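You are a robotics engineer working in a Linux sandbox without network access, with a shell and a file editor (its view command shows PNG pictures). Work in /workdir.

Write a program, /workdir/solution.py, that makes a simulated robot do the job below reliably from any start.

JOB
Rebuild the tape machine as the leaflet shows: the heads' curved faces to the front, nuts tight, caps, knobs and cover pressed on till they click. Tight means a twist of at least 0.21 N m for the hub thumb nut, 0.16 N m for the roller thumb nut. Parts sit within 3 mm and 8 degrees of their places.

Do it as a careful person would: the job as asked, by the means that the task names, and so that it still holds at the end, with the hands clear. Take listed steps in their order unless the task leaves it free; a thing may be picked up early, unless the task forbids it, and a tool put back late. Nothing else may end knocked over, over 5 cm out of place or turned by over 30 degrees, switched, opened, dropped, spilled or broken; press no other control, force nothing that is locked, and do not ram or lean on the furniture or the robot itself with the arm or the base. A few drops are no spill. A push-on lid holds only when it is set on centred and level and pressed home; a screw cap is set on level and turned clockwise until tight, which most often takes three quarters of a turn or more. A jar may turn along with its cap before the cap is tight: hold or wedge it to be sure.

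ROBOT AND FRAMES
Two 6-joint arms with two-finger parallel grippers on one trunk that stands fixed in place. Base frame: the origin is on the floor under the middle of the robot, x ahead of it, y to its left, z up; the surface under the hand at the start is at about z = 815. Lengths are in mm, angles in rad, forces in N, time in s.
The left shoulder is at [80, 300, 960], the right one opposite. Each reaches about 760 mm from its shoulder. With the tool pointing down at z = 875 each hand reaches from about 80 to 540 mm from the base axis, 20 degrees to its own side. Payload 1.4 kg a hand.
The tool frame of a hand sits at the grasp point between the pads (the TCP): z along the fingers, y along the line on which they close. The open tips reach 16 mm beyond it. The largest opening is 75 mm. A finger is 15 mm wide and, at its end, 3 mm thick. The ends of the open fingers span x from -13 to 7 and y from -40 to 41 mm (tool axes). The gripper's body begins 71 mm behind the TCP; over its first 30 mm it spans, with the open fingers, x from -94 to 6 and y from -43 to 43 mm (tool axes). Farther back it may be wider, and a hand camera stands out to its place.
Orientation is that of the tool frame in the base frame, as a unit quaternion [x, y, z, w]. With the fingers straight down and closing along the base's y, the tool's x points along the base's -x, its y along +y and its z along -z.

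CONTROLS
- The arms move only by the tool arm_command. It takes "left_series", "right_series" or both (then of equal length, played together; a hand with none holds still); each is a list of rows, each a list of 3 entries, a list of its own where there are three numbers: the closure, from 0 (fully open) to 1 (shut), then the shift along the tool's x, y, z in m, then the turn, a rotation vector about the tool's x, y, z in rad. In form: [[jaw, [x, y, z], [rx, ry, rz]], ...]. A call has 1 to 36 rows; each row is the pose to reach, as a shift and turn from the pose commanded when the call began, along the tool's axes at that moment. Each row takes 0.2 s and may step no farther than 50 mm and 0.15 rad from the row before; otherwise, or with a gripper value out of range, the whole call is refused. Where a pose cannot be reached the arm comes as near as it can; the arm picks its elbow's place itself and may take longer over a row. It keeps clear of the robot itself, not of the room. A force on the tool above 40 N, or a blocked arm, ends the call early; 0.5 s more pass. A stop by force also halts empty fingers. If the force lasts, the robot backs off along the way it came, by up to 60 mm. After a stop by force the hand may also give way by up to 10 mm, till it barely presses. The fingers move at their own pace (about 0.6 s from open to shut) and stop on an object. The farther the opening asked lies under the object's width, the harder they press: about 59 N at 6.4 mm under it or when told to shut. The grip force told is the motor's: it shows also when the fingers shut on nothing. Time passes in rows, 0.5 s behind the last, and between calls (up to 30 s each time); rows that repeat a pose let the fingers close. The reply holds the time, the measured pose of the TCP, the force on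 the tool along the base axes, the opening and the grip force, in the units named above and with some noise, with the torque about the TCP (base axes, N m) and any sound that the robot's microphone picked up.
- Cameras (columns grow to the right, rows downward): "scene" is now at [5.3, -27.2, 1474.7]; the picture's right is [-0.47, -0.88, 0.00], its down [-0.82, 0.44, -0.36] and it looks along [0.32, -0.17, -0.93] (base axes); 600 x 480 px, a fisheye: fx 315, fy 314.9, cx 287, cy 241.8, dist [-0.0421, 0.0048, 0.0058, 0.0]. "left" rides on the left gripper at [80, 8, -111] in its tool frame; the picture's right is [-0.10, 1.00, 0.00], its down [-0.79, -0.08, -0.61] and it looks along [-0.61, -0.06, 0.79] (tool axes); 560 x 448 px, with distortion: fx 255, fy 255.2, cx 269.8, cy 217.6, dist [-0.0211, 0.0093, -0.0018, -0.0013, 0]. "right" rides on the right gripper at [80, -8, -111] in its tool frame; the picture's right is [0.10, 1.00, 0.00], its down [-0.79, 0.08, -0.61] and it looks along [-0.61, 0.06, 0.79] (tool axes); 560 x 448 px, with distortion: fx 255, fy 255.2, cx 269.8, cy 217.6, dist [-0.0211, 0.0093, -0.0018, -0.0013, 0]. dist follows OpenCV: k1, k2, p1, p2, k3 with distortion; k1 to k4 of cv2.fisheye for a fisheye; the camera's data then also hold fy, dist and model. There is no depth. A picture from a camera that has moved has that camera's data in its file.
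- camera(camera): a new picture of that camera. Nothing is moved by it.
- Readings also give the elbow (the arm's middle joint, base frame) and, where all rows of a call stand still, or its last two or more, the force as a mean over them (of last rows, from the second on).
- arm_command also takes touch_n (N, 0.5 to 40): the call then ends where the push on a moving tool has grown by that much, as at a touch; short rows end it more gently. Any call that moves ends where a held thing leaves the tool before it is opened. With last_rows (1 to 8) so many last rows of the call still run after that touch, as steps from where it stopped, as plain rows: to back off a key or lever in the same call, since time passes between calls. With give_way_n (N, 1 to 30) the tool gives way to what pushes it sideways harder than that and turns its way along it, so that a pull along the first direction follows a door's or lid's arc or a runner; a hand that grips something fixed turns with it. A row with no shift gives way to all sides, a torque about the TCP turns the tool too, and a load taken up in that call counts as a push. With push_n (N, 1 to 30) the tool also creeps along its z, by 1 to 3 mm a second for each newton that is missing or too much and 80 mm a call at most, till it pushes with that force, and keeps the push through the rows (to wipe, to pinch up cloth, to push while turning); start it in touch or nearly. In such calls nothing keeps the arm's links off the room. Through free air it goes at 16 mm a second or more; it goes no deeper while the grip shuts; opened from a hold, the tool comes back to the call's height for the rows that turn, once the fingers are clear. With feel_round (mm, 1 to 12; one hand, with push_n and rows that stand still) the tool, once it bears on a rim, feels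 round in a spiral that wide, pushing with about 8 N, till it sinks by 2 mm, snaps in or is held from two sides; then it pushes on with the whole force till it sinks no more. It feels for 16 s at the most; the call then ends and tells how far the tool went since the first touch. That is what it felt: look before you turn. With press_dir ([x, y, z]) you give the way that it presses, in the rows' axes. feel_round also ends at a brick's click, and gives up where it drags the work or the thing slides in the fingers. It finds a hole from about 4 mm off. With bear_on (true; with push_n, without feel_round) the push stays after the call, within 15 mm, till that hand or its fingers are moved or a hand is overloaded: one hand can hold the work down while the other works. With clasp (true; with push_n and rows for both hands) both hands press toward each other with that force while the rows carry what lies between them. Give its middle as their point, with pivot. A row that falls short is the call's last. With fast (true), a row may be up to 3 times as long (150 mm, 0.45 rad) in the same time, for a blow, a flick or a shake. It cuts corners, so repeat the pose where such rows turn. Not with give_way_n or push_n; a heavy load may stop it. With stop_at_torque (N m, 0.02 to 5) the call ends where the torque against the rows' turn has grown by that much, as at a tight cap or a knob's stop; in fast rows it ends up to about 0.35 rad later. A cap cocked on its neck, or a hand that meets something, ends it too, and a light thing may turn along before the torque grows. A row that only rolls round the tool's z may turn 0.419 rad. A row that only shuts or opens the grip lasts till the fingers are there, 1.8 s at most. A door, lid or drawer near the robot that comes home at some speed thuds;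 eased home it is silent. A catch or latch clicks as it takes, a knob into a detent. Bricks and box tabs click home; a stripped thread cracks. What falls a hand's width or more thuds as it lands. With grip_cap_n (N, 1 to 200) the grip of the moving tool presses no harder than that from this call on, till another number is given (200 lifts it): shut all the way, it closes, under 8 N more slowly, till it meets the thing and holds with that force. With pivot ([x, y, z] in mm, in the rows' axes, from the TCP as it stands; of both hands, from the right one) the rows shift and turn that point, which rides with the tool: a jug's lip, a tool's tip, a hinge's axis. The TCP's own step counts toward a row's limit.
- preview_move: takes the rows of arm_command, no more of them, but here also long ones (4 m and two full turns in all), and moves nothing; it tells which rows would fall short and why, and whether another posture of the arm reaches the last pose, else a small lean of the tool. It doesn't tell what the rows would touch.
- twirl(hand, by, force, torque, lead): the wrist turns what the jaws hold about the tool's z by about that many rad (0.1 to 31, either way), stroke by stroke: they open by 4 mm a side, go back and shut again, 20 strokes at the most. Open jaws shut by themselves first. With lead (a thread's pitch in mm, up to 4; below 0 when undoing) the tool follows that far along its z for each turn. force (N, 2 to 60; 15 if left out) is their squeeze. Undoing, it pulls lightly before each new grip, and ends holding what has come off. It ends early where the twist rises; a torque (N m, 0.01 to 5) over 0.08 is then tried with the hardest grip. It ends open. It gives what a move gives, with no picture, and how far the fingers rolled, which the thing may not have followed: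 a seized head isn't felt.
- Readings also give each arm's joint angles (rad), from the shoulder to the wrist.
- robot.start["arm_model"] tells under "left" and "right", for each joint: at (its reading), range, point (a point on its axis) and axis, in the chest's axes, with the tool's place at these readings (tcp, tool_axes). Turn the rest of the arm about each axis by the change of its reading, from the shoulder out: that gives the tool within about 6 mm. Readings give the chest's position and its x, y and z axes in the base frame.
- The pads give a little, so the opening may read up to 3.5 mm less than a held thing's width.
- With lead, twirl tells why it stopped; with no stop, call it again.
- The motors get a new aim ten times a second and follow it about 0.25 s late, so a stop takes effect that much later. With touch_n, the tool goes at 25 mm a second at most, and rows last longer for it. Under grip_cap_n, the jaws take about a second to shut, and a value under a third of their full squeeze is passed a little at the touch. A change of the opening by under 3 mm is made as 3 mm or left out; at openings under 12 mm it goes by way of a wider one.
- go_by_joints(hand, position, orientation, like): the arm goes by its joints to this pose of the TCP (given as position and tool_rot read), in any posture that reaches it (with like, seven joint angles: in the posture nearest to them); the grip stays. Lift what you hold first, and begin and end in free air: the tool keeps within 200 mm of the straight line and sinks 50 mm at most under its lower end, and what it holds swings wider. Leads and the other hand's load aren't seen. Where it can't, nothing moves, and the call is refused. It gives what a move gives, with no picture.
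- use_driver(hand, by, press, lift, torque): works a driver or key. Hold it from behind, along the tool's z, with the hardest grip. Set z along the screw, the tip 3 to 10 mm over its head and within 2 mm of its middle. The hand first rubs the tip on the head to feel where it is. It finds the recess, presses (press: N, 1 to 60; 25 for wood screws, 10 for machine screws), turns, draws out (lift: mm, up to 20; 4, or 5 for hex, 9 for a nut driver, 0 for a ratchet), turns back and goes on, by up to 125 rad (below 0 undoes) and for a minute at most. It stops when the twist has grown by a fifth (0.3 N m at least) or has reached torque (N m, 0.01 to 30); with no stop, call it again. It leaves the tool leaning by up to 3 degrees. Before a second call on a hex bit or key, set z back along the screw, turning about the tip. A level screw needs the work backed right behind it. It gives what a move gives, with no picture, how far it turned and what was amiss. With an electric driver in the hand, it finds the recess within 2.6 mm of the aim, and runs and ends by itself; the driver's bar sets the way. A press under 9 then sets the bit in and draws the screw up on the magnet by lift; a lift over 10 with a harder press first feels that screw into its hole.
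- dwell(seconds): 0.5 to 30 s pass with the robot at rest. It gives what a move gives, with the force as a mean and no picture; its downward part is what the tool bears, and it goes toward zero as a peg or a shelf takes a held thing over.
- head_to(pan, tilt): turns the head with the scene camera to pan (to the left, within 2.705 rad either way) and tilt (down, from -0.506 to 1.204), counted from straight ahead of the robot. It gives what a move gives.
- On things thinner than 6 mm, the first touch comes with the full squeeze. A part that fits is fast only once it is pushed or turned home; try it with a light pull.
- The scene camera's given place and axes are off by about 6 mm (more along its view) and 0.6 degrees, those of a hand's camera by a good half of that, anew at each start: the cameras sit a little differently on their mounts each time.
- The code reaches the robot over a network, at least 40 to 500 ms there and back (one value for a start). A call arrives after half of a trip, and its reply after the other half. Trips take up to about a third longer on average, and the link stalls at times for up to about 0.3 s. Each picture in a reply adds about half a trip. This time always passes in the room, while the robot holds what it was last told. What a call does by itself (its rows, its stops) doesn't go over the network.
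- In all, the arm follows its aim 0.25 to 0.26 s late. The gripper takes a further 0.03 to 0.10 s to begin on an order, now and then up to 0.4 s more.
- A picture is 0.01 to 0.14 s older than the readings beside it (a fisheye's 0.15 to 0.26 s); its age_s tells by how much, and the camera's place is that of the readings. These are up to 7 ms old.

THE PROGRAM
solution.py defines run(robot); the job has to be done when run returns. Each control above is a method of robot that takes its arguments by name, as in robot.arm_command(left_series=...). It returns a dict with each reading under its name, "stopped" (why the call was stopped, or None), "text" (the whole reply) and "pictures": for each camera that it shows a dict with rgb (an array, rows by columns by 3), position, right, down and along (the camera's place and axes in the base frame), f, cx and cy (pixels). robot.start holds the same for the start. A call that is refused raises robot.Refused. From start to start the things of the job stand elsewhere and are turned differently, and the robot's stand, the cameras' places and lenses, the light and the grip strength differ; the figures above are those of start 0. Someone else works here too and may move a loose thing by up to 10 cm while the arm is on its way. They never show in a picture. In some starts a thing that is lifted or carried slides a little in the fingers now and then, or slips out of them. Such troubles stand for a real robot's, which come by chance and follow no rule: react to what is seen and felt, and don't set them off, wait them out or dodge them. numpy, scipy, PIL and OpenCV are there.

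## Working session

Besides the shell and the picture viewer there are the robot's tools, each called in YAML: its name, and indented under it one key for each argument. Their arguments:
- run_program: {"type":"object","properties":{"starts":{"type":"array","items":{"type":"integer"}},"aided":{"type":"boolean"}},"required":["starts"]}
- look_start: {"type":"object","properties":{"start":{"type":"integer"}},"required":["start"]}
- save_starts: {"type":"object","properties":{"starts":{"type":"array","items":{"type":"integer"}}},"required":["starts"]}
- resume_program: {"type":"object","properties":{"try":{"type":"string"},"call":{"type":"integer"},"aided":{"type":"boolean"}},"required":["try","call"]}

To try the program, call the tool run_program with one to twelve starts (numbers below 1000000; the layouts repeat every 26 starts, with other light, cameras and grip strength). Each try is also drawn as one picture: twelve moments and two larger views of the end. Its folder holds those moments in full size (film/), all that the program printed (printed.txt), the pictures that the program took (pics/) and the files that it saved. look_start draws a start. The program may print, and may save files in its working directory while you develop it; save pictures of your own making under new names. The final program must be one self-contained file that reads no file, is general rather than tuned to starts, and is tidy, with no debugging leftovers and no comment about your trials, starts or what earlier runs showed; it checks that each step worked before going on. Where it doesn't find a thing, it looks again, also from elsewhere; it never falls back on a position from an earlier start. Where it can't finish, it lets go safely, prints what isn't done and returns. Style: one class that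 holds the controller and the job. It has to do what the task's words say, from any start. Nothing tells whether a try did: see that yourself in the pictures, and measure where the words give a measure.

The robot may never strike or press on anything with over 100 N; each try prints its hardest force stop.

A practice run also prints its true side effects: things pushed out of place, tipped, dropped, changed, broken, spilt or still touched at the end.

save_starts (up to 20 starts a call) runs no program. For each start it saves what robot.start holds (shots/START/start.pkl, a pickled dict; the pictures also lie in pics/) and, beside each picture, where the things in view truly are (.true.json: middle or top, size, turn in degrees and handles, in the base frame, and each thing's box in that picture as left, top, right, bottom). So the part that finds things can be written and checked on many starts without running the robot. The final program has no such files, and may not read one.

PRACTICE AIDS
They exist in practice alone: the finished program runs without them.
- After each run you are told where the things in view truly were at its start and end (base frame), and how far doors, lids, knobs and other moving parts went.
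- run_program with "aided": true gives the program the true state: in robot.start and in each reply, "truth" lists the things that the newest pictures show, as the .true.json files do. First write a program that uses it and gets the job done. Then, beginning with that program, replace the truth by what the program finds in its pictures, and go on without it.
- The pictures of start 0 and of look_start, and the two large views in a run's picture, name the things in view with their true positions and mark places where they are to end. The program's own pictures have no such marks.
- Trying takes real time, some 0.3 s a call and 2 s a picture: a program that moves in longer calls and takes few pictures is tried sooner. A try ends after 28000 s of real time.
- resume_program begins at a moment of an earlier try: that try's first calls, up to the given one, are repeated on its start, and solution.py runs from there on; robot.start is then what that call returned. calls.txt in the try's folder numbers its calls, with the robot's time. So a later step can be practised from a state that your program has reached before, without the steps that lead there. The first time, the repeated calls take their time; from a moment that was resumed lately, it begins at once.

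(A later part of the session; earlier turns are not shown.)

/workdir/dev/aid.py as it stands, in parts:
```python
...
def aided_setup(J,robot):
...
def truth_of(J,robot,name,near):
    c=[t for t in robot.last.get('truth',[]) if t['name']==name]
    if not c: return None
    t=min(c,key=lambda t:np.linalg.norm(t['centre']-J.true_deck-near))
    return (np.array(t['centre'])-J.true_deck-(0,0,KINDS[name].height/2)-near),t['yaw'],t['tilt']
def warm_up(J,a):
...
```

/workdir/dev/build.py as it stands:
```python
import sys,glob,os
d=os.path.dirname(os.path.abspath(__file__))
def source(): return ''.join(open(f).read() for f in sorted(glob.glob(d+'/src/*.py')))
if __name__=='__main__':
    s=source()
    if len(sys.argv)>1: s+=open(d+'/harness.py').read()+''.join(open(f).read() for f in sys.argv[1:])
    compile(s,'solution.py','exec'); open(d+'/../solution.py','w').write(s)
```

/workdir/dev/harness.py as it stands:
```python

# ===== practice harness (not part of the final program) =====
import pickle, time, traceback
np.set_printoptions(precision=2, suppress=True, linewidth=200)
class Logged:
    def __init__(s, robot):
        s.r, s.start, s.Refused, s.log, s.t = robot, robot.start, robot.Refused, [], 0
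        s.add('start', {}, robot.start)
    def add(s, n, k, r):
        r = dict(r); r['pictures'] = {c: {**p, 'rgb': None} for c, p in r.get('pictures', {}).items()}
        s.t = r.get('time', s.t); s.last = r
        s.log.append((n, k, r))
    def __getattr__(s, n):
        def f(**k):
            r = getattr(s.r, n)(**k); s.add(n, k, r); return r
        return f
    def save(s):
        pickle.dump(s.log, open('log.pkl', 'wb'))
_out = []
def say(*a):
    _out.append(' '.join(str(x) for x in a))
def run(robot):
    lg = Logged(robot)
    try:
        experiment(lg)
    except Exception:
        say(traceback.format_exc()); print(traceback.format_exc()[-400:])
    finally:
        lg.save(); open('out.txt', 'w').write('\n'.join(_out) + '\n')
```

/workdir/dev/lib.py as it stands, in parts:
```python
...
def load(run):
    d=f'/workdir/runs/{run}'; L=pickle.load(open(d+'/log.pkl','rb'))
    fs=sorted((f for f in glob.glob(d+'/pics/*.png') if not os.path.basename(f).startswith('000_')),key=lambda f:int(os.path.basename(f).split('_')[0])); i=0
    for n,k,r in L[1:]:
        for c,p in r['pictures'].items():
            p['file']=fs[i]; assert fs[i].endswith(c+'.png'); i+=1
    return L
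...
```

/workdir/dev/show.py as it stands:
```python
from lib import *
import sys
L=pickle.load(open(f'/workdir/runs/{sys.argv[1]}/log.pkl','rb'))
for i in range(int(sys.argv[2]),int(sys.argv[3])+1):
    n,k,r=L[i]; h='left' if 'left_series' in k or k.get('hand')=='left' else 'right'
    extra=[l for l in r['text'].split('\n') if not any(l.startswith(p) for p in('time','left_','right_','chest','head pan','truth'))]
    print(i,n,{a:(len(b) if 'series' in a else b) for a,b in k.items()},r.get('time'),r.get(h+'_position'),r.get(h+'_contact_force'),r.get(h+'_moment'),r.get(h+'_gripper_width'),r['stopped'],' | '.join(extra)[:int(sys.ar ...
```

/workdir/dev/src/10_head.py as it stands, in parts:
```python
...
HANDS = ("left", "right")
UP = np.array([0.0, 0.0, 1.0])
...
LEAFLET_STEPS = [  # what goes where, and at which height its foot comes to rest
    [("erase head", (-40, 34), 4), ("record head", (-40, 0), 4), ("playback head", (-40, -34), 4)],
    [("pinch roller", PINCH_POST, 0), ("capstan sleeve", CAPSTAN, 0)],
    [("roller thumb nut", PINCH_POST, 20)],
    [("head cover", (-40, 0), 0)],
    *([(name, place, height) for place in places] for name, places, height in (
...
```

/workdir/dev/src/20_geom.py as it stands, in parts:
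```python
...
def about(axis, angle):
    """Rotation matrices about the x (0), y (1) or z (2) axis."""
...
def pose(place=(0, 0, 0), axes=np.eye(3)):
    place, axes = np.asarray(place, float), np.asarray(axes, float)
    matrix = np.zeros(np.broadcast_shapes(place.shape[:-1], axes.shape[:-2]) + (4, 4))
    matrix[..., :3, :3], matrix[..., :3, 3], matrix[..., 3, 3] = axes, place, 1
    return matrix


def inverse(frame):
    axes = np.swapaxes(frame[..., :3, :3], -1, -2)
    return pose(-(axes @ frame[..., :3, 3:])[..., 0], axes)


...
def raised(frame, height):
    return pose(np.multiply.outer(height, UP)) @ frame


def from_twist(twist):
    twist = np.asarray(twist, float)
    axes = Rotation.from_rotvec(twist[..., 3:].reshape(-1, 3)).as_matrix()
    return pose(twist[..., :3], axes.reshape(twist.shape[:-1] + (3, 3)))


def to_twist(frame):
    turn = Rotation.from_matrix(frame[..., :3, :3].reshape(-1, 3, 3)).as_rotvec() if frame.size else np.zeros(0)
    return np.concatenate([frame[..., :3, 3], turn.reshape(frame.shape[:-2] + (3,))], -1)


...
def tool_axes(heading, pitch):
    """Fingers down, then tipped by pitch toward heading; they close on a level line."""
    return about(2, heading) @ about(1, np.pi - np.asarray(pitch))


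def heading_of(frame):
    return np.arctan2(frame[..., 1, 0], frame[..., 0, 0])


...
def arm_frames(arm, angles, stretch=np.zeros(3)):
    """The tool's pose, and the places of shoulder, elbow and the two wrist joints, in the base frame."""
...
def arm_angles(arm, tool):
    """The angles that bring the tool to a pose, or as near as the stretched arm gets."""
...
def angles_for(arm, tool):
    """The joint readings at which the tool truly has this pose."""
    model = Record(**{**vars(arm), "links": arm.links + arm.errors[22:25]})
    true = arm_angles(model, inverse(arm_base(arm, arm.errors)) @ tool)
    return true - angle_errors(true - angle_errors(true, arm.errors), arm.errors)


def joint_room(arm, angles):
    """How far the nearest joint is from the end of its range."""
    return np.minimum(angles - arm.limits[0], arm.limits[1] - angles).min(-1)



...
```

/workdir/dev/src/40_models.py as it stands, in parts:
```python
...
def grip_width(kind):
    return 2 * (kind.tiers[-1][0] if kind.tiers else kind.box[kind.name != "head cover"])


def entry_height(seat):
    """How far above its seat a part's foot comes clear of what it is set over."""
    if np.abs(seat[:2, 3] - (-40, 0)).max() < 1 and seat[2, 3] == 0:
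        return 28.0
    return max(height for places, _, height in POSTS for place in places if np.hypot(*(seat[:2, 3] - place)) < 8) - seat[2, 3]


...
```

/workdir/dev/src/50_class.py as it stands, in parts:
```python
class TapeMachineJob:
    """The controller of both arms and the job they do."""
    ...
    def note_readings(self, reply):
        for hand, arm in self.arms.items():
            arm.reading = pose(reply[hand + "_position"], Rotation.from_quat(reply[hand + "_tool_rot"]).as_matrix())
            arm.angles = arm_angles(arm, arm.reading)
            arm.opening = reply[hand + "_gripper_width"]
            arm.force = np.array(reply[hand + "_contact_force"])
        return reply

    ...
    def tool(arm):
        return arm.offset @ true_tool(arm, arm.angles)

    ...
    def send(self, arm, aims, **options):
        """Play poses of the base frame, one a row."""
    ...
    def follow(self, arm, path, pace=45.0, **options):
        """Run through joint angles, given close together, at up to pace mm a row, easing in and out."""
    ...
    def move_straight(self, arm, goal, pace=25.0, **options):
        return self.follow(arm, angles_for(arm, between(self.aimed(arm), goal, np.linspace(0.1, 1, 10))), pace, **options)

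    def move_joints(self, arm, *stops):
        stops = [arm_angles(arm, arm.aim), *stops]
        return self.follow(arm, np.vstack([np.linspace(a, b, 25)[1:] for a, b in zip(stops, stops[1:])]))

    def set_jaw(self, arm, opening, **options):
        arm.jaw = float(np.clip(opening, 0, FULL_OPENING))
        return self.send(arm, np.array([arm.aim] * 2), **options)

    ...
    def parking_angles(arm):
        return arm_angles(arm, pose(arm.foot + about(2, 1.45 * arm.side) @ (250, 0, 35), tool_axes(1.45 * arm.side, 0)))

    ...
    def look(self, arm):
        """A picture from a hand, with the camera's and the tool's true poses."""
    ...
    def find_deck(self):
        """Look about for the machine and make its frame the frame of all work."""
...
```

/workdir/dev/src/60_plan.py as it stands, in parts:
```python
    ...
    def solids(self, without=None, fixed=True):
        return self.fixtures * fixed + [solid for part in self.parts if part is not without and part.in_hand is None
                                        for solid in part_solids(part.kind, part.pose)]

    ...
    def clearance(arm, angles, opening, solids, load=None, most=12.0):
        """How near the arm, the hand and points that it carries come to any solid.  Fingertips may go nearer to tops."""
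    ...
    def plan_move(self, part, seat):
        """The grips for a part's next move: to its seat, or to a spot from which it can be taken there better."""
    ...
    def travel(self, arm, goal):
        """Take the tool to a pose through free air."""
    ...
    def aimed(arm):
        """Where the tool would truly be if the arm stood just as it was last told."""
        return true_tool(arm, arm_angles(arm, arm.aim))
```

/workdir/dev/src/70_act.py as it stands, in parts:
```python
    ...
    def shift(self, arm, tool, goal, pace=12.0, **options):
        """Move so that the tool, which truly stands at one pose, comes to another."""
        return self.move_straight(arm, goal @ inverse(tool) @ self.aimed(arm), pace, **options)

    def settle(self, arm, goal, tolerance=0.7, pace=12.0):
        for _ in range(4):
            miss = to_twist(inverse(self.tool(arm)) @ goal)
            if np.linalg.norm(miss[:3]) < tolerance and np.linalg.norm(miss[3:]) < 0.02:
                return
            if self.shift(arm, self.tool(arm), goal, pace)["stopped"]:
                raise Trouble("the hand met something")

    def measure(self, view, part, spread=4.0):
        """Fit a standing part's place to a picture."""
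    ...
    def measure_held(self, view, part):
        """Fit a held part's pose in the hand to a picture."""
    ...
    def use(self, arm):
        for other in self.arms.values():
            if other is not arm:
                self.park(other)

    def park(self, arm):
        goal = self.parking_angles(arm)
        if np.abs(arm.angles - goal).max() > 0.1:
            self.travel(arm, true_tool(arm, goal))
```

```bash
cd /workdir/dev; cat > e5.py <<'E'
def extra(r): return ' | '.join(l for l in r['text'].split('\n') if not any(l.startswith(p) for p in('time','left_','right_','chest','head pan','truth')))[:260]
def take(J,robot,p,pick):
    a=pick.arm; J.use(a); a.jaw=pick.opening; hold=inverse(p.pose)@pick.tool
    J.travel(a,raised(pick.tool,pick.rise)); v=J.look(a); f=J.measure(v,p)
    say(' measure',len(robot.log),v.located,f.values,f.hits,f.seen,'aim-tool',to_twist(inverse(a.reading)@a.aim)*(1,1,1,57,57,57))
    if f.share>.5: p.pose=f.pose
    g=p.pose@hold
    J.settle(a,raised(g,pick.rise),1.0); J.shift(a,J.tool(a),g); J.settle(a,g,1.0)
    v=J.look(a); f=J.measure(v,p,2); say(' again',len(robot.log),v.located,f.values,f.hits,f.seen,(v.tool-g)[:3,3])
    if f.share>.5: p.pose=f.pose
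    r=J.set_jaw(a,0); say(' grip',a.opening,r[a.hand+'_grip_force'],r['stopped'])
    p.in_hand=inverse(J.tool(a))@p.pose; a.load=p
    J.move_straight(a,raised(J.aimed(a),pick.rise))
def down(a): return (-UP@a.aim[:3,:3]).tolist()
def where(J,a,p,seat): return ((J.tool(a)@p.in_hand)-seat)[:3,3]
def experiment(robot):
    J=TapeMachineJob(robot)
    for a in J.arms.values(): J.move_joints(a,J.parking_angles(a))
    J.find_deck(); aided_setup(J,robot)
    for a in J.arms.values(): warm_up(J,a); J.park(a)
    for si,step in enumerate(LEAFLET_STEPS):
        for name,place,z in (step if si<2 else step[-1:]):
            seat=pose((*place,z)); p=min([p for p in J.parts if p.kind.name==name and not p.seated],key=lambda p:np.linalg.norm(p.pose[:3,3]-seat[:3,3]))
            for attempt in range(2):
                pl=J.plan_move(p,seat); say('==',name,robot.t,len(robot.log),pl.final,pl.pick and (pl.pick.arm.hand,pl.pick.hold,round(pl.pick.gap,1),round(pl.put.gap,1)))
                if not pl.pick: break
                a=pl.pick.arm; take(J,robot,p,pl.pick)
                H=entry_height(seat) if pl.final else 8; S=pl.put.frame
                J.travel(a,raised(pl.put.tool,H+8))
                if not p.kind.box: S=pose(S[:3,3],about(2,heading_of(pl.put.tool@p.in_hand)))
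                for k in range(2):
                    v=J.look(a); f=J.measure_held(v,p)
                    if f.share>.55: p.in_hand=inverse(v.tool)@f.pose
                    say(' held',len(robot.log),v.fit and (v.fit.hits,v.fit.seen),f.values,f.hits,f.seen,truth_of(J,robot,name,f.pose[:3,3]))
                    J.settle(a,raised(S,H+4)@inverse(p.in_hand),0.8)
                say(' before',where(J,a,p,S))
                if pl.final: r=J.send(a,np.array([a.aim]*2),push_n=8.0 if p.kind.fit!='click' else 15.0,feel_round=5.0,press_dir=down(a))
                else: r=J.shift(a,J.tool(a),raised(S,-2)@inverse(p.in_hand))
                say(' feel',len(robot.log),robot.t,where(J,a,p,S),a.force,r['stopped'],extra(r))
                if pl.final and p.kind.fit=='click' and 'click' not in r['text']:
                    for F in (20.,30.):
                        r=J.send(a,np.array([a.aim]*15),push_n=F,press_dir=down(a)); say(' push',F,where(J,a,p,S),a.force,r['stopped'],extra(r))
                        if 'click' in r['text']: break
                v=J.look(a); f=J.measure_held(v,p); say(' seated',len(robot.log),f.values,f.hits,f.seen,(f.pose-S)[:3,3],truth_of(J,robot,name,S[:3,3]))
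                if pl.final and p.kind.fit=='screw':
                    c=pose(S[:3,3]); T0=J.tool(a); base=J.aimed(a)
                    def turned(t): return c@pose(axes=about(2,t))@inverse(c)@base
                    ts=np.arange(-12,13)/20; q=angles_for(a,turned(ts)); ok=(joint_room(a,q)>.05)&(J.clearance(a,q,a.opening+8,J.solids())>1.5)
                    lo=hi=12
                    while lo>0 and ok[lo-1]: lo-=1
                    while hi<24 and ok[hi+1]: hi+=1
                    say(' strokes',ts[lo],ts[hi]); now=12; total=0
                    for s in range(14):
                        if now>lo:
                            r=J.follow(a,q[lo:now][::-1],20,stop_at_torque=0.3); total+=ts[now]-ts[lo]
                            say('  turn',round(total,2),where(J,a,p,S),r[a.hand+'_moment'],a.force,r['stopped'],extra(r))
                            if r['stopped']: break
                        J.set_jaw(a,grip_width(p.kind)+8); J.follow(a,q[lo:hi+1],28); now=hi; J.set_jaw(a,0)
                        if s%4==3: J.look(a); say('   ',truth_of(J,robot,name,S[:3,3]))
                J.set_jaw(a,pl.put.opening); p.in_hand=None; a.load=None; p.pose=S; p.seated=pl.final
                J.move_straight(a,raised(J.aimed(a),p.kind.height+20)); v=J.look(a); f=J.measure(v,p,2); say(' after',len(robot.log),f.values,f.hits,f.seen,truth_of(J,robot,name,S[:3,3]))
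                if pl.final: break
    for a in J.arms.values(): J.park(a)
E
python3 build.py aid.py e5.py
```

```text
(no output)
```

run_program:
  starts: [12,13]
  aided: true

```text
start 12: the program ran to its end; ended at 163 s after 72 calls; force stops 0; side effects: none; picture: runs/015_start12/film.png
truly, at the start (base frame, mm): reel table middle [493.0, 375.0, 747.0], turned 57.0 degrees; hub adaptor middle [649.0, 175.0, 753.0], turned -111.0 degrees; guide roller middle [629.0, -32.0, 750.0], turned -158.0 degrees; reel table middle [621.0, -342.0, 747.0], turned 124.0 degrees; hub adaptor middle [280.0, -529.0, 753.0], turned -133.0 degrees; guide roller middle [638.0, -131.0, 750.0], turned 64.0 degrees; erase head middle [355.0, 247.0, 751.0], turned -8.0 degrees; record head middle [294.0, 196.0, 751.0], turned -146.0 degrees; playback head middle [391.0, 181.0, 751.0], turned -129.0 degrees; capstan sleeve middle [497.0, 175.0, 752.0], turned -121.0 degrees; pinch roller middle [263.0, -261.0, 750.0], turned 117.0 degrees; hub thumb nut middle [566.0, 143.0, 748.0], turned -102.0 degrees; roller cap middle [355.0, 334.0, 747.0], turned -33.0 degrees; level knob middle [488.0, 256.0, 750.0], turned -88.0 degrees; hub thumb nut middle [529.0, -336.0, 748.0], turned -5.0 degrees; roller cap middle [385.0, -479.0, 747.0], turned -136.0 degrees
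truly, at the end (base frame, mm): reel table middle [493.0, 375.0, 747.0], turned 57.0 degrees; hub adaptor middle [649.0, 175.0, 753.0], turned -111.0 degrees; guide roller middle [629.0, -32.0, 750.0], turned -158.0 degrees; reel table middle [621.0, -342.0, 747.0], turned 124.0 degrees; hub adaptor middle [280.0, -529.0, 753.0], turned -133.0 degrees; guide roller middle [638.0, -131.0, 750.0], turned 64.0 degrees; erase head middle [434.0, -42.0, 826.0], turned -84.0 degrees; record head middle [382.0, -78.0, 831.0], turned -87.0 degrees; playback head middle [391.0, 181.0, 751.0], turned -129.0 degrees; capstan sleeve middle [497.0, 175.0, 752.0], turned -121.0 degrees; pinch roller middle [263.0, -261.0, 750.0], turned 117.0 degrees; hub thumb nut middle [566.0, 143.0, 748.0], turned -102.0 degrees; roller cap middle [355.0, 334.0, 747.0], turned -33.0 degrees; level knob middle [488.0, 256.0, 750.0], turned -88.0 degrees; hub thumb nut middle [529.0, -336.0, 748.0], turned -5.0 degrees; roller cap middle [385.0, -479.0, 747.0], turned -136.0 degrees
 1095, in experiment
    a=pl.pick.arm; take(J,robot,p,pl.pick)
                   ~~~~^^^^^^^^^^^^^^^^^^^
  File "solution.py", line 1076, in take
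    J.settle(a,raised(g,pick.rise),1.0); J.shift(a,J.tool(a),g); J.settle(a,g,1.0)
    ~~~~~~~~^^^^^^^^^^^^^^^^^^^^^^^^^^^
  File "solution.py", line 977, in settle
    raise Trouble("the hand met something")
<run_path>.Trouble: the hand met something

start 13: the program ran to its end; ended at 92 s after 45 calls; force stops 1, the hardest at 53 N; side effects: none; picture: runs/015_start13/film.png
truly, at the start (base frame, mm): reel table middle [724.0, 388.0, 747.0], turned 163.0 degrees; hub adaptor middle [271.0, 533.0, 753.0], turned -53.0 degrees; guide roller middle [249.0, 211.0, 750.0], turned 110.0 degrees; reel table middle [628.0, -258.0, 747.0], turned -72.0 degrees; hub adaptor middle [495.0, -254.0, 753.0], turned 9.0 degrees; guide roller middle [574.0, -186.0, 750.0], turned 71.0 degrees; erase head middle [249.0, 331.0, 751.0], turned -104.0 degrees; record head middle [356.0, 445.0, 751.0], turned -127.0 degrees; playback head middle [326.0, 362.0, 751.0], turned -143.0 degrees; capstan sleeve middle [270.0, 422.0, 752.0], turned 77.0 degrees; pinch roller middle [282.0, 50.0, 750.0], turned -105.0 degrees; hub thumb nut middle [433.0, 404.0, 748.0], turned -109.0 degrees; roller cap middle [480.0, 531.0, 747.0], turned -82.0 degrees; level knob middle [429.0, 497.0, 750.0], turned -100.0 degrees; hub thumb nut middle [480.0, -181.0, 748.0], turned -77.0 degrees; roller cap middle [364.0, -220.0, 747.0], turned -31.0 degrees
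truly, at the end (base frame, mm): reel table middle [724.0, 388.0, 747.0], turned 163.0 degrees; guide roller middle [249.0, 211.0, 750.0], turned 110.0 degrees; reel table middle [628.0, -258.0, 747.0], turned -72.0 degrees; hub adaptor middle [495.0, -254.0, 753.0], turned 9.0 degrees; guide roller middle [574.0, -186.0, 750.0], turned 71.0 degrees; erase head middle [246.0, 319.0, 751.0], turned -105.0 degrees; record head middle [356.0, 445.0, 751.0], turned -127.0 degrees; playback head middle [326.0, 362.0, 751.0], turned -143.0 degrees; capstan sleeve middle [270.0, 422.0, 752.0], turned 77.0 degrees; pinch roller middle [282.0, 50.0, 750.0], turned -105.0 degrees; hub thumb nut middle [433.0, 404.0, 748.0], turned -109.0 degrees; level knob middle [429.0, 497.0, 750.0], turned -100.0 degrees; hub thumb nut middle [480.0, -181.0, 748.0], turned -77.0 degrees; roller cap middle [364.0, -220.0, 747.0], turned -31.0 degrees; level knob middle [328.0, -268.0, 750.0], turned -78.0 degrees; head cover middle [301.0, -168.0, 757.0], turned -85.0 degrees
nt
    a=pl.pick.arm; take(J,robot,p,pl.pick)
                   ~~~~^^^^^^^^^^^^^^^^^^^
  File "solution.py", line 1072, in take
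    J.travel(a,raised(pick.tool,pick.rise)); v=J.look(a); f=J.measure(v,p)
    ~~~~~~~~^^^^^^^^^^^^^^^^^^^^^^^^^^^^^^^
  File "solution.py", line 958, in travel
    raise Trouble("the hand met something on its way")
<run_path>.Trouble: the hand met something on its way
```

```bash
cd /workdir/dev; grep -v '^ *\(File\|~\|\^\)' ../runs/015_start12/out.txt | cut -c1-330 | tail -32; echo; head -14 ../runs/015_start13/out.txt | cut -c1-250;  python3 show.py 015_start13 41 45; python3 show.py 015_start12 69 72
```

```text
right (406, 413) 1
right (359, 362) 2
right (403, 408) 3
== erase head 45.4 20 True ('left', (0.0, 0.1), np.float64(11.0), np.float64(7.5))
 measure 22 False [-2.28 -0.07 -4.03  0.  ] 74 86 aim-tool [ 0.17  1.54  1.83 -0.21 -0.3  -0.2 ]
 again 25 False [ 0.56 -0.63 -0.61 -0.01] 75 86 [ 0.58  0.1  -0.38]
 grip 23.2 59.2 None
 held 29 (261, 269) [ 1.55  0.36 -0.85 -0.   -0.01  0.01] 75 86 (array([-0.57,  0.22,  1.8 ]), -90.0, 0)
 held 34 (253, 261) [-0.12  0.03  0.2  -0.01  0.   -0.  ] 76 86 (array([0.12, 0.26, 1.71]), -90.0, 1)
 before [-0.23  0.13 12.26]
 feel 35 87.0 [ 1.   -2.73  5.44] [ 0.2  0.6 12.5] None left joints allow a turn about the tool's z of: [2.967, -1.222] | the left tool went since the first touch: [1.1, -0.9, 0.1]
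 seated 36 [ 0.14  0.09 -0.08  0.01 -0.    0.01] 77 86 [ 1.4  -2.22  7.21] (array([ 2. , -2. ,  9.5]), -90.0, 1)
 after 39 [-3.29  0.25 -0.03 -0.04] 22 80 (array([38. , -9. , -4.5]), -49.0, 90)
== record head 90.8 39 True ('left', (0.0, 0.2), np.float64(11.0), np.float64(3.2))
 measure 41 False [-2.23  0.75 -0.49 -0.01] 75 86 aim-tool [  2.72  -0.8  -35.75   1.34   0.48   0.54]
 again 50 False [ 0.76 -0.2  -0.01  0.03] 69 87 [-0.08  0.09 -1.03]
 grip 23.2 60.1 None
 held 54 (248, 261) [ 0.75 -0.08 -0.69  0.01  0.03 -0.02] 61 87 (array([-0.66, -0.09,  2.12]), -90.0, 1)
 held 59 (238, 249) [-0.11 -0.07  0.09 -0.02  0.   -0.02] 66 87 (array([-0.52, -0.32,  1.2 ]), -91.0, 0)
 before [ 0.91  0.75 13.63]
 feel 64 147.8 [ 1.39  0.76 -1.57] [-10.5  12.1  10.4] None left joints allow a turn about the tool's z of: [2.967, -1.047] | the left tool went since the first touch: [0.7, -0.2, 0.5]
 seated 65 [-0.29  0.03  0.22  0.    0.   -0.02] 69 88 [-1.38 -0.28  0.13] (array([-1. , -1. ,  1.5]), -91.0, 2)
 after 68 [-0.12 -1.99 -0.27 -0.18] 46 70 (array([-1. , -1. ,  2.5]), -92.0, 7)
== playback head 151.7 68 True ('left', (0.0, 0.3), np.float64(6.6), np.float64(3.2))
 measure 70 False [-2.41  4.11 -1.56 -0.01] 20 69 aim-tool [ 55.12  25.98 -10.71  -5.8   11.83   1.17]
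Traceback (most recent call last):
<run_path>.Trouble: the hand met something


layout 13 (424.0, 122.0)
left (392, 400) 1
left (370, 372) 2
left (401, 402) 3
right (413, 436) 1
right (301, 312) 2
right (220, 228) 3
== erase head 38.4 20 True ('left', (0.0, 0.1), np.float64(2.7), np.float64(7.5))
 measure 22 True [ 3.96 -2.57 -0.36 -0.01] 91 107 aim-tool [-1.66 -1.66  1.46  0.19 -0.17  0.31]
 again 30 True [-0.2   1.72 -0.47  0.02] 70 79 [-0.65  2.   13.51]
 grip 0.0 41.1 None
 held 34 (299, 335) [ 0.49  3.55 -0.12  0.03 -0.04 -0.05] 8 108 (array([-150.28,  145.3 , -115.53]), -105.0, 0)
 held 39 (285, 307) [-2.1  -1.17 -1.51 -0.01 -0.02  0.  ] 21 108 (array([-135.17,  163.16,  -89.31]), -105.0, 0)
 before [ 0.17  0.2  11.71]
41 camera {'camera': 'left'} None None None None None None taken
42 arm_command {'left_series': 2} 89.1 [384.8, 158.3, 834.2] [-1.0, 6.1, 12.2] [0.11, 0.11, 0.09] 0.0 None left joints allow a turn about the tool's z of: [2.443, -1.745]
43 arm_command {'left_series': 4} 90.5 [384.3, 158.8, 836.0] [-5.3, -0.3, -10.9] [0.34, 0.32, 0.09] 0.0 None left joints allow a turn about the tool's z of: [2.443, -1.745]
44 camera {'camera': 'left'} None None None None None None taken
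45 arm_command {'left_series': 11} 92.3 [385.4, 162.2, 834.5] [-3.5, -0.4, -2.4] [-0.06, -0.16, 0.15] 0.0 stopped in row 5 (left hand): the force on the tool passed its limit at 53 N (the readings are from after the stop); the commanded pose is now the measured one left joints allow a turn about the tool's z of: [2.094, -2.094] | stops so far: 1, the hardest at 53 N | stopped in row 5 (left hand): the force on the tool passed its limit at 53 N (the readings are from after the stop); the commanded pose is now the measured one
69 camera {'camera': 'left'} None None None None None None taken
70 arm_command {'left_series': 7} 158.5 [414.4, 133.2, 818.9] [-10.8, -6.5, 32.8] [-0.65, 0.23, -0.12] 39.5 None left joints allow a turn about the tool's z of: [1.745, -2.443]
71 arm_command {'left_series': 7} 160.8 [413.3, 136.5, 818.3] [-5.0, -14.9, 30.5] [-0.85, 0.28, 0.06] 40.0 None left joints allow a turn about the tool's z of: [1.745, -2.443]
72 arm_command {'left_series': 7} 162.9 [418.4, 125.9, 829.2] [-1.9, 0.5, 2.0] [-0.13, 0.02, 0.0] 38.2 stopped in row 7 (left hand): the arm was blocked (hand on something outside); the commanded pose is now the measured one left joints allow a turn about the tool's z of: [1.92, -2.269] | stops so far: 1 | stopped in row 7 (left hand): the arm was blocked (hand on something outside); the commanded pose is now the measured one
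```

```bash
cd /workdir/dev; cat > t23.py <<'E'
from lib import *
def trace(run):
    L=pickle.load(open(f'/workdir/runs/{run}/log.pkl','rb'))
    J=TapeMachineJob(Record(start=L[0][2])); out=[]; ok={h:True for h in HANDS}
    for i,(n,k,r) in enumerate(L[1:],1):
        if n!='arm_command': continue
        prev={h:J.arms[h].angles for h in HANDS}
        J.note_readings(r)
        for h,a in J.arms.items():
            if h+'_series' not in k: continue
            rows=np.array([np.r_[np.array(x[1])*1000,x[2]] for x in k[h+'_series']])
            path=arm_angles(a,np.concatenate([[a.aim],a.aim@from_twist(rows)])); a.aim=a.aim@from_twist(rows[-1])
            if r['stopped']: a.aim=a.reading; ok[h]=True; continue
            if 'push_n' in k: ok[h]=False
            if ok[h] and 'reach' not in r['text']: out.append(Record(i=i,h=h,a=a,path=path,q=a.angles,prev=prev[h],F=a.force,M=np.array(r[h+'_moment']),w=a.opening))
    return out
def jac(a,q):
    T=arm_frames(a,q+np.vstack([np.zeros(6),np.eye(6)*1e-5]))[0]; t=to_twist(inverse(T[0])@T[1:])/1e-5
    return np.c_[t[:,:3]@T[0,:3,:3].T/1000,t[:,3:]@T[0,:3,:3].T]
if __name__=='__main__':
    for run in('012_start12','012_start18'):
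        D=trace(run); E=np.array([d.path[-1]-d.q for d in D]); T=np.array([jac(d.a,d.q)@np.r_[d.F,d.M] for d in D])
        print(run,len(D))
        for j in range(6):
            k=np.polyfit(E[:,j],T[:,j],1); print(j,'kp',k,'res',np.std(T[:,j]-np.polyval(k,E[:,j])).round(3),'err mrad pct',np.percentile(E[:,j]*1e3,[5,25,50,75,95]))
    for d in trace('012_start12')[4:48]:
        print(d.i,d.h[0],len(d.path)-1,'cmd',np.round((d.path[-1]-d.path[0])*1e3).astype(int),'moved',np.round((d.q-d.prev)*1e3).astype(int),'err',np.round((d.path[-1]-d.q)*1e3,1))
E
python3 t23.py | tr -s ' '
```

```text
012_start12 115
0 kp [-7.72 -0.01] res 0.317 err mrad pct [-3.38 -0.75 0.43 1.71 5.17]
1 kp [-2.74 -0.76] res 2.58 err mrad pct [ -6.69 -1.36 4.5 9.58 433.24]
2 kp [ 2.72 -0.16] res 1.702 err mrad pct [-585.97 -14.58 -4.23 1.18 12.69]
3 kp [-0.28 0.2 ] res 1.254 err mrad pct [-19.68 -4.97 0.44 7.25 218.33]
4 kp [-6.26 -0.03] res 0.137 err mrad pct [-15.41 -1.74 0.57 2.27 12.75]
5 kp [ 0.13 -0.01] res 0.164 err mrad pct [-29.61 -2. -0.33 1.93 5. ]
012_start18 77
0 kp [ 0.06 -0.01] res 0.253 err mrad pct [-48.66 -0.82 0.74 2.38 7.49]
1 kp [ 0.04 -0.09] res 0.698 err mrad pct [-10. -3.11 2.57 7.11 50.83]
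2 kp [-0.5 -0.06] res 1.151 err mrad pct [-149.17 -4. 0.53 3.92 8.8 ]
3 kp [0.27 0.03] res 0.97 err mrad pct [-17.77 -5.26 -1.44 3.54 55.27]
4 kp [-1.23 -0. ] res 0.111 err mrad pct [-7.86 -2.78 -1.77 -0.39 1.74]
5 kp [0.21 0.01] res 0.119 err mrad pct [-9.58 -3.67 -1.93 0.42 4.09]
10 l 12 cmd [ 125 -15 66 116 7 1264] moved [ 122 -12 65 118 3 1260] err [ 1.9 -1.9 -0.3 -0.8 0.4 4.1]
12 l 5 cmd [-198 175 19 -364 106 -97] moved [-194 175 6 -352 102 -88] err [ -1.8 -1.7 12.6 -12.8 4.4 -5.7]
14 l 3 cmd [-5 2 1 -8 5 -6] moved [ -7 2 10 -15 8 -8] err [ 0.2 -2. 3.9 -5.4 1.5 -3.7]
15 l 3 cmd [ 2 0 -9 7 -3 2] moved [ 2 0 -7 6 -2 0] err [ 0.5 -1.9 2. -3.8 0.1 -2. ]
16 l 3 cmd [ 0 6 21 -27 0 0] moved [ 0 0 15 -23 0 2] err [ 0.3 3.6 8.7 -7.6 0.6 -3.6]
17 l 3 cmd [ 0 1 4 -5 0 0] moved [ 0 1 4 -3 0 -2] err [ 0.6 3.3 8.2 -9.6 0.5 -2. ]
18 l 3 cmd [ 0 1 4 -5 0 0] moved [ 1 2 7 -5 -1 -1] err [-0.2 2.2 5. -9.7 1.7 -1.4]
19 l 3 cmd [ 0 1 4 -5 0 0] moved [ 0 1 -1 0 0 0] err [ -0.2 2.5 9.4 -14.3 1.7 -1.3]
20 l 3 cmd [ 0 1 4 -5 0 0] moved [ 0 -1 3 -3 1 0] err [ 0. 5.3 9.6 -15.8 0.3 -1.5]
21 l 3 cmd [ 0 1 4 -5 0 0] moved [ 0 2 -4 3 -1 0] err [ -0.2 4.6 17.1 -24.1 1.7 -1.3]
22 l 3 cmd [ 0 1 4 -5 0 0] moved [0 0 0 0 0 0] err [ -0.2 5.9 20.4 -28.6 1.7 -1.3]
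23 l 3 cmd [ 0 1 3 -5 0 0] moved [0 0 1 0 0 0] err [ -0.4 7.7 23. -33.1 1.7 -1.1]
25 l 4 cmd [ 3 -21 -153 179 -2 4] moved [ 0 -13 -118 138 2 0] err [ 2.4 -0.6 -11.8 7.9 -1.8 2.1]
26 l 22 cmd [2360 -848 795 135 -38 -546] moved [2358 -843 777 145 -35 -543] err [ 3.9 -5.3 5.8 -2.3 -4.1 -1.5]
27 r 18 cmd [1998 425 -423 -302 0 0] moved [1994 424 -424 -298 -1 -7] err [ 1.1 0.2 2.6 -7.2 2.3 4.4]
29 r 8 cmd [ 67 15 67 87 44 685] moved [ 66 13 69 79 45 685] err [1.9 2.2 1.5 0.5 1.5 4.8]
31 r 12 cmd [ -136 39 -26 150 -3 -1257] moved [ -134 40 -24 147 -1 -1247] err [ 0.3 1.1 -0.7 3.2 -1.2 -5.1]
33 r 6 cmd [ 213 -104 505 -583 -83 337] moved [ 210 -95 495 -571 -81 327] err [ 3.7 -7.7 9.5 -8.7 -3.1 5.1]
35 r 3 cmd [ 9 -12 10 -7 -1 3] moved [ 8 -12 16 -12 0 9] err [ 5. -7.2 4.4 -2.8 -4. -0.8]
36 r 3 cmd [ 1 1 -5 6 -1 -6] moved [ 5 -4 1 -1 -3 -5] err [ 0.8 -3.1 -1.9 3.7 -2.4 -1.6]
37 r 3 cmd [-4 4 -6 7 2 -1] moved [-5 2 -3 7 1 -4] err [ 1.6 -0.6 -5.3 2.9 -1.7 1.3]
38 r 3 cmd [ 1 2 -3 -1 1 3] moved [ 3 -1 -10 3 -2 4] err [-0.3 2.8 1.4 -1. 0.7 0.1]
39 r 3 cmd [ 0 13 15 -29 0 0] moved [ -1 14 10 -24 2 1] err [ 0.9 2.6 6.8 -5.2 -1.3 -0.9]
40 r 3 cmd [ 0 3 3 -5 0 0] moved [ 1 0 8 -6 -1 -1] err [-0.5 4.9 1.6 -5. -0.2 0.4]
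41 r 3 cmd [ 0 3 3 -5 0 0] moved [ 1 4 1 -7 -1 0] err [-1.1 3.1 3.2 -3. 0.8 0.9]
42 r 3 cmd [ 0 3 3 -5 0 0] moved [-1 5 -2 -1 1 1] err [ 0.4 1.1 7.6 -7.1 -0.3 -0.5]
43 r 3 cmd [ 0 3 3 -5 0 0] moved [ 1 0 2 -4 -1 1] err [-0.7 3.5 8.1 -8.2 0.6 -1.4]
44 r 3 cmd [ 0 3 3 -5 0 0] moved [0 0 0 0 0 0] err [ -0.7 6.1 10.7 -13.5 0.6 -1.4]
45 r 3 cmd [ 0 3 3 -5 0 0] moved [ 0 0 0 -1 0 0] err [ -0.7 8.5 13. -18.1 0.6 -1.5]
46 r 3 cmd [ 0 3 3 -5 0 0] moved [0 0 0 0 0 0] err [ -0.6 11.3 15.6 -23.4 0.6 -1.5]
48 r 4 cmd [ -5 -74 -94 171 2 -1] moved [ -3 -52 -78 148 2 -4] err [ -2.2 -10.8 0.1 -0.5 0.7 0.9]
49 r 17 cmd [-2145 -328 -60 537 40 236] moved [-2143 -335 -59 532 37 232] err [-4.5 -3.4 -0.5 5. 4.3 5. ]
50 l 13 cmd [-1552 249 496 -733 96 1570] moved [-1542 237 506 -739 81 1563] err [-6.4 8.7 -6.5 3.6 11.7 7. ]
52 l 3 cmd [ 4 33 -15 -12 12 6] moved [ 0 34 -12 -7 18 8] err [-1.7 7.6 -8.6 -1.3 5.6 4.4]
53 l 3 cmd [ 5 -1 -2 -5 -6 -3] moved [-1 7 -8 -4 0 0] err [ 3.6 -0.2 -2.6 -2.3 -0.6 1.4]
54 l 3 cmd [ 5 -8 6 -1 -6 -3] moved [10 -5 6 -4 -7 -3] err [-0.8 -3.5 -2.7 0.8 0.1 1.1]
55 l 3 cmd [-4 -3 0 3 1 0] moved [-3 -2 -1 3 0 0] err [-2.2 -5.2 -1.4 0.7 0.8 0.7]
56 l 5 cmd [ -2 106 42 -149 1 0] moved [ 0 94 44 -150 1 3] err [-4.2 6.8 -3.4 1.3 1.1 -1.5]
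57 l 3 cmd [-2 13 -3 1 0 -2] moved [-2 14 -3 2 -1 -6] err [-4.2 5. -3.7 -0.1 1.9 2.1]
58 l 3 cmd [ 0 -2 0 -1 1 4] moved [-1 0 1 -3 0 1] err [-2.9 3.7 -4.8 1.6 2.6 4.6]
60 l 2 cmd [0 0 0 0 0 0] moved [-1 -1 0 0 1 1] err [-1.4 5. -5. 1.6 1.2 3.2]
61 l 4 cmd [ 1 -109 -39 148 0 -1] moved [ 2 -97 -38 144 -2 -1] err [-2.4 -6.8 -6.6 5.6 3. 3.8]
62 l 16 cmd [ -677 582 -1238 578 -39 -762] moved [ -678 578 -1249 591 -33 -758] err [-1.6 -2.7 4.4 -6.6 -3.2 -0.3]
64 l 3 cmd [ 2 -20 40 -35 -22 -10] moved [ -1 -17 51 -43 -17 -11] err [ 0.9 -6.2 -7.1 1.6 -8. 1. ]
```

```bash
cd /workdir/dev; cat > e6.py <<'E'
def experiment(robot):
    J=TapeMachineJob(robot); R={}
    for a in J.arms.values(): J.move_joints(a,J.parking_angles(a))
    J.find_deck(); aided_setup(J,robot); a=J.arms['left']; warm_up(J,a); rng=np.random.default_rng(0)
    def err(): return np.r_[(a.reading-a.aim)[:3,3],(a.angles-arm_angles(a,a.aim))*1e3]
    g=pose((-10,60,90),tool_axes(-0.4,0.1)); a.jaw=0; J.travel(a,g)
    for step in ((0,0,0),(0,0,-20),(2,0,0),(0,2,0),(0,0,2),(-2,-2,0)):
        J.move_straight(a,pose(step)@J.aimed(a),12); E=[err()]
        for k in range(4): J.note_readings(robot.dwell(seconds=0.5 if k<3 else 3)); E.append(err())
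        say('step',step); [say('  ',e.round(1)) for e in E]
    for mode in ('plain','hold','dither','slow'):
        E=[]
        for k in range(8):
            J.move_straight(a,pose(rng.normal(size=3)*12*(1,1,.3))@raised(g,15),25); q=angles_for(a,g)
            if mode=='plain': J.move_straight(a,g,12)
            if mode=='slow': J.move_straight(a,g,3)
            if mode=='hold': J.move_straight(a,g,12); J.send(a,np.array([a.aim]*6))
            if mode=='dither':
                J.move_straight(a,g,12); amp=np.array([6,10,12,14,10,10])*1e-3*(1,1,-1,1,1,1)
                J.send(a,arm_frames(a,q+np.outer([1.5,1.5,-1.1,-1.1,.8,.8,-.5,-.5,.25,0],amp))[0])
            E.append(err())
        say(mode,'mean',np.mean(E,0).round(1),'sd',np.std(E,0).round(1))
    g=pose((0,60,20),tool_axes(-0.4,0.1)); J.move_straight(a,g)
    for k in range(9):
        r=J.move_straight(a,raised(J.aimed(a),-6),6); say('press',err().round(1),a.force,r['left_moment'],r['stopped'])
        if r['stopped']: break
    J.move_straight(a,raised(g,20))
E
python3 build.py aid.py e6.py
```

```text
(no output)
```

run_program:
  starts: [12]
  aided: true

```text
start 12: the program ran to its end; ended at 252 s after 133 calls; force stops 0; side effects: none; picture: runs/016_start12/film.png
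truly, at the start (base frame, mm): reel table middle [493.0, 375.0, 747.0], turned 57.0 degrees; hub adaptor middle [649.0, 175.0, 753.0], turned -111.0 degrees; guide roller middle [629.0, -32.0, 750.0], turned -158.0 degrees; reel table middle [621.0, -342.0, 747.0], turned 124.0 degrees; hub adaptor middle [280.0, -529.0, 753.0], turned -133.0 degrees; guide roller middle [638.0, -131.0, 750.0], turned 64.0 degrees; erase head middle [355.0, 247.0, 751.0], turned -8.0 degrees; record head middle [294.0, 196.0, 751.0], turned -146.0 degrees; playback head middle [391.0, 181.0, 751.0], turned -129.0 degrees; capstan sleeve middle [497.0, 175.0, 752.0], turned -121.0 degrees; pinch roller middle [263.0, -261.0, 750.0], turned 117.0 degrees; hub thumb nut middle [566.0, 143.0, 748.0], turned -102.0 degrees; roller cap middle [355.0, 334.0, 747.0], turned -33.0 degrees; level knob middle [488.0, 256.0, 750.0], turned -88.0 degrees; hub thumb nut middle [529.0, -336.0, 748.0], turned -5.0 degrees; roller cap middle [385.0, -479.0, 747.0], turned -136.0 degrees
truly, at the end (base frame, mm): reel table middle [493.0, 375.0, 747.0], turned 57.0 degrees; guide roller middle [629.0, -32.0, 750.0], turned -158.0 degrees; reel table middle [621.0, -342.0, 747.0], turned 124.0 degrees; hub adaptor middle [280.0, -529.0, 753.0], turned -133.0 degrees; guide roller middle [638.0, -131.0, 750.0], turned 64.0 degrees; erase head middle [355.0, 247.0, 751.0], turned -8.0 degrees; record head middle [294.0, 196.0, 751.0], turned -146.0 degrees; playback head middle [391.0, 181.0, 751.0], turned -129.0 degrees; capstan sleeve middle [497.0, 175.0, 752.0], turned -121.0 degrees; pinch roller middle [263.0, -261.0, 750.0], turned 117.0 degrees; roller cap middle [355.0, 334.0, 747.0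], turned -33.0 degrees; level knob middle [488.0, 256.0, 750.0], turned -88.0 degrees; hub thumb nut middle [529.0, -336.0, 748.0], turned -5.0 degrees; roller cap middle [385.0, -479.0, 747.0], turned -136.0 degrees; level knob middle [428.0, -360.0, 750.0], turned -75.0 degrees; head cover middle [290.0, -360.0, 757.0], turned -81.0 degrees
```

```bash
cd /workdir/dev; cat ../runs/016_start12/out.txt | tr -s ' '
```

```text
layout 12 (424.0, -78.0)
left (420, 426) 1
left (336, 342) 2
left (309, 311) 3
step (0, 0, 0)
 [ -0.8 -1.8 2.5 -2.2 0. -10.6 5.3 -5.5 -0.9]
 [ -0.8 -1.8 2.4 -1.8 5.6 -20.8 11.6 -6.5 -1.1]
 [ -0.8 -1.8 2.4 -1.8 5.6 -20.8 11.6 -6.5 -1.1]
 [ -0.8 -1.7 2.4 -1.5 4.4 -18.5 10.6 -6.5 0.9]
 [ -0.7 -1.7 2.3 -1.4 5.2 -19.5 10.9 -6.5 0.8]
step (0, 0, -20)
 [-1.3 -0.3 -1.6 -0.5 5.4 -3.1 4.3 -5.5 -2. ]
 [-1.6 -0.4 -1.9 -1.1 3.6 1.4 1.5 -5.4 -1.5]
 [-1.6 -0.4 -1.9 -1.1 3.6 1.4 1.5 -5.4 -1.5]
 [-1.6 -0.4 -1.9 -1.1 3.6 1.4 1.5 -5.4 -1.5]
 [-1.6 -0.3 -1.9 -0.9 3. 2.5 0.9 -5.4 -1.6]
step (2, 0, 0)
 [ -1. -1.3 2.9 -2. -11.1 9. -4.8 -4.5 -1.1]
 [ -1. -1.3 2.9 -2. -11.1 9. -4.8 -4.5 -1.1]
 [ -1. -1.3 2.9 -2. -11.1 9. -4.8 -4.5 -1.1]
 [ -1. -1.2 2.9 -1.8 -11.7 10.1 -5.4 -4.6 -1.2]
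 [ -0.9 -1.2 2.8 -1.7 -11.1 9.4 -5.3 -4.6 -1.4]
step (0, 2, 0)
 [-1.6 -0.7 -1.5 -1.9 2.1 2.5 0.3 -4.3 -0.8]
 [-1.8 -0.7 -1.7 -1.8 4.2 -0.6 3. -5.3 -0.8]
 [-1.8 -0.7 -1.7 -1.8 4.2 -0.6 3. -5.3 -0.8]
 [-1.8 -0.7 -1.7 -1.8 4.2 -0.6 3. -5.3 -0.8]
 [-1.7 -0.6 -1.7 -1.5 4.3 -0.8 3.1 -5.4 -1.1]
step (0, 0, 2)
 [-1.5 -1.3 -0.6 -1.8 -1.1 4.7 -2.5 -6.8 -0.7]
 [-1.2 -0.9 -0.7 -0.8 -1.5 5.8 -3.3 -6.9 -1.7]
 [-1.1 -0.9 -0.7 -0.7 -0.8 4.5 -2.6 -6.9 -1.8]
 [-1.1 -0.9 -0.7 -0.7 -0.8 4.5 -2.6 -6.9 -1.8]
 [-1. -0.9 -0.6 -0.6 0.1 2.6 -1.5 -6.9 -2. ]
step (-2, -2, 0)
 [-0.1 -0.1 -0.3 1.6 2. -2.3 1.2 -7.2 -6.5]
 [-0.1 -0.2 -0.3 1.5 2.6 -3.4 1.8 -7.2 -6.3]
 [-0.1 -0.2 -0.3 1.5 2.6 -3.4 1.8 -7.2 -6.3]
 [-0. -0.2 -0.2 1.6 3.4 -5.4 2.9 -7.2 -6.5]
 [-0. -0.2 -0.2 1.6 3.4 -5.4 2.9 -7.2 -6.5]
plain mean [-1. 0.1 0.6 -0.3 -4.3 6. -0.4 -2.7 -0. ] sd [0.9 1.1 1.9 2.5 4.6 7.5 4.4 0.8 3.6]
hold mean [-0.7 0.6 -0.5 0.6 -8.3 18.3 -8.6 -2.3 -2.7] sd [0.9 0.9 2. 2.4 5.7 6.3 4.9 0.7 2.7]
dither mean [-0.6 0.1 -0.3 -0.5 0.4 0.7 1.5 0. 0.6] sd [ 0.5 0.5 1.2 1.5 6.2 12.8 7.1 2. 1.3]
slow mean [-0.7 0.2 0.5 -0.7 -9.9 17. -7.8 0.7 2. ] sd [0.9 0.8 1.7 2.4 7.6 8.4 4.5 1.1 2.9]
press [-0.3 -0.7 2.9 -2. -9.4 6.1 -2.1 1.8 2.9] [ 2.4 -3.2 1.8] [0.07, 0.04, -0.01] None
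press [ -0.2 -0.7 8.5 -1.8 -11.4 -12.3 18.3 1.7 2.7] [ 4.4 -4.8 5.1] [0.03, -0.08, 0.06] None
press [ -0.4 -0.6 14.3 -1.5 -21.1 -17.2 30. 1.1 4.4] [ 8. -5.9 7.2] [0.1, 0.04, 0.03] None
press [ -0.5 -0.7 20. -1.9 -40.6 -3.2 26.7 1.6 4.7] [ 2.2 -3.1 7.5] [0.07, 0.02, -0.01] None
press [ -0.5 -0.7 25.8 -2.5 -51. -6.8 37.1 3.6 4.8] [ 2.2 -1.2 8.6] [0.05, -0.05, 0.05] None
press [ -0.3 -0.5 31.5 -1.5 -58.2 -15.8 52.3 1.8 3.9] [-0.3 0.4 9.3] [0.13, 0.09, 0.04] None
press [ -0.4 -0.8 37. -2. -63.3 -28.1 69.6 1.8 4.4] [ 1.3 -1.3 12.3] [0.11, -0.02, 0.01] None
press [ -0.4 -0.9 42.6 -2.2 -69.4 -38.9 86.5 1.8 4.5] [ 1. -0.4 14.1] [0.09, 0.0, 0.02] None
press [ -0.4 -0.9 48.4 -2.2 -76.9 -47.7 102.8 1.8 4.6] [ 2.2 -2.2 16. ] [0.13, 0.03, 0.05] None
```

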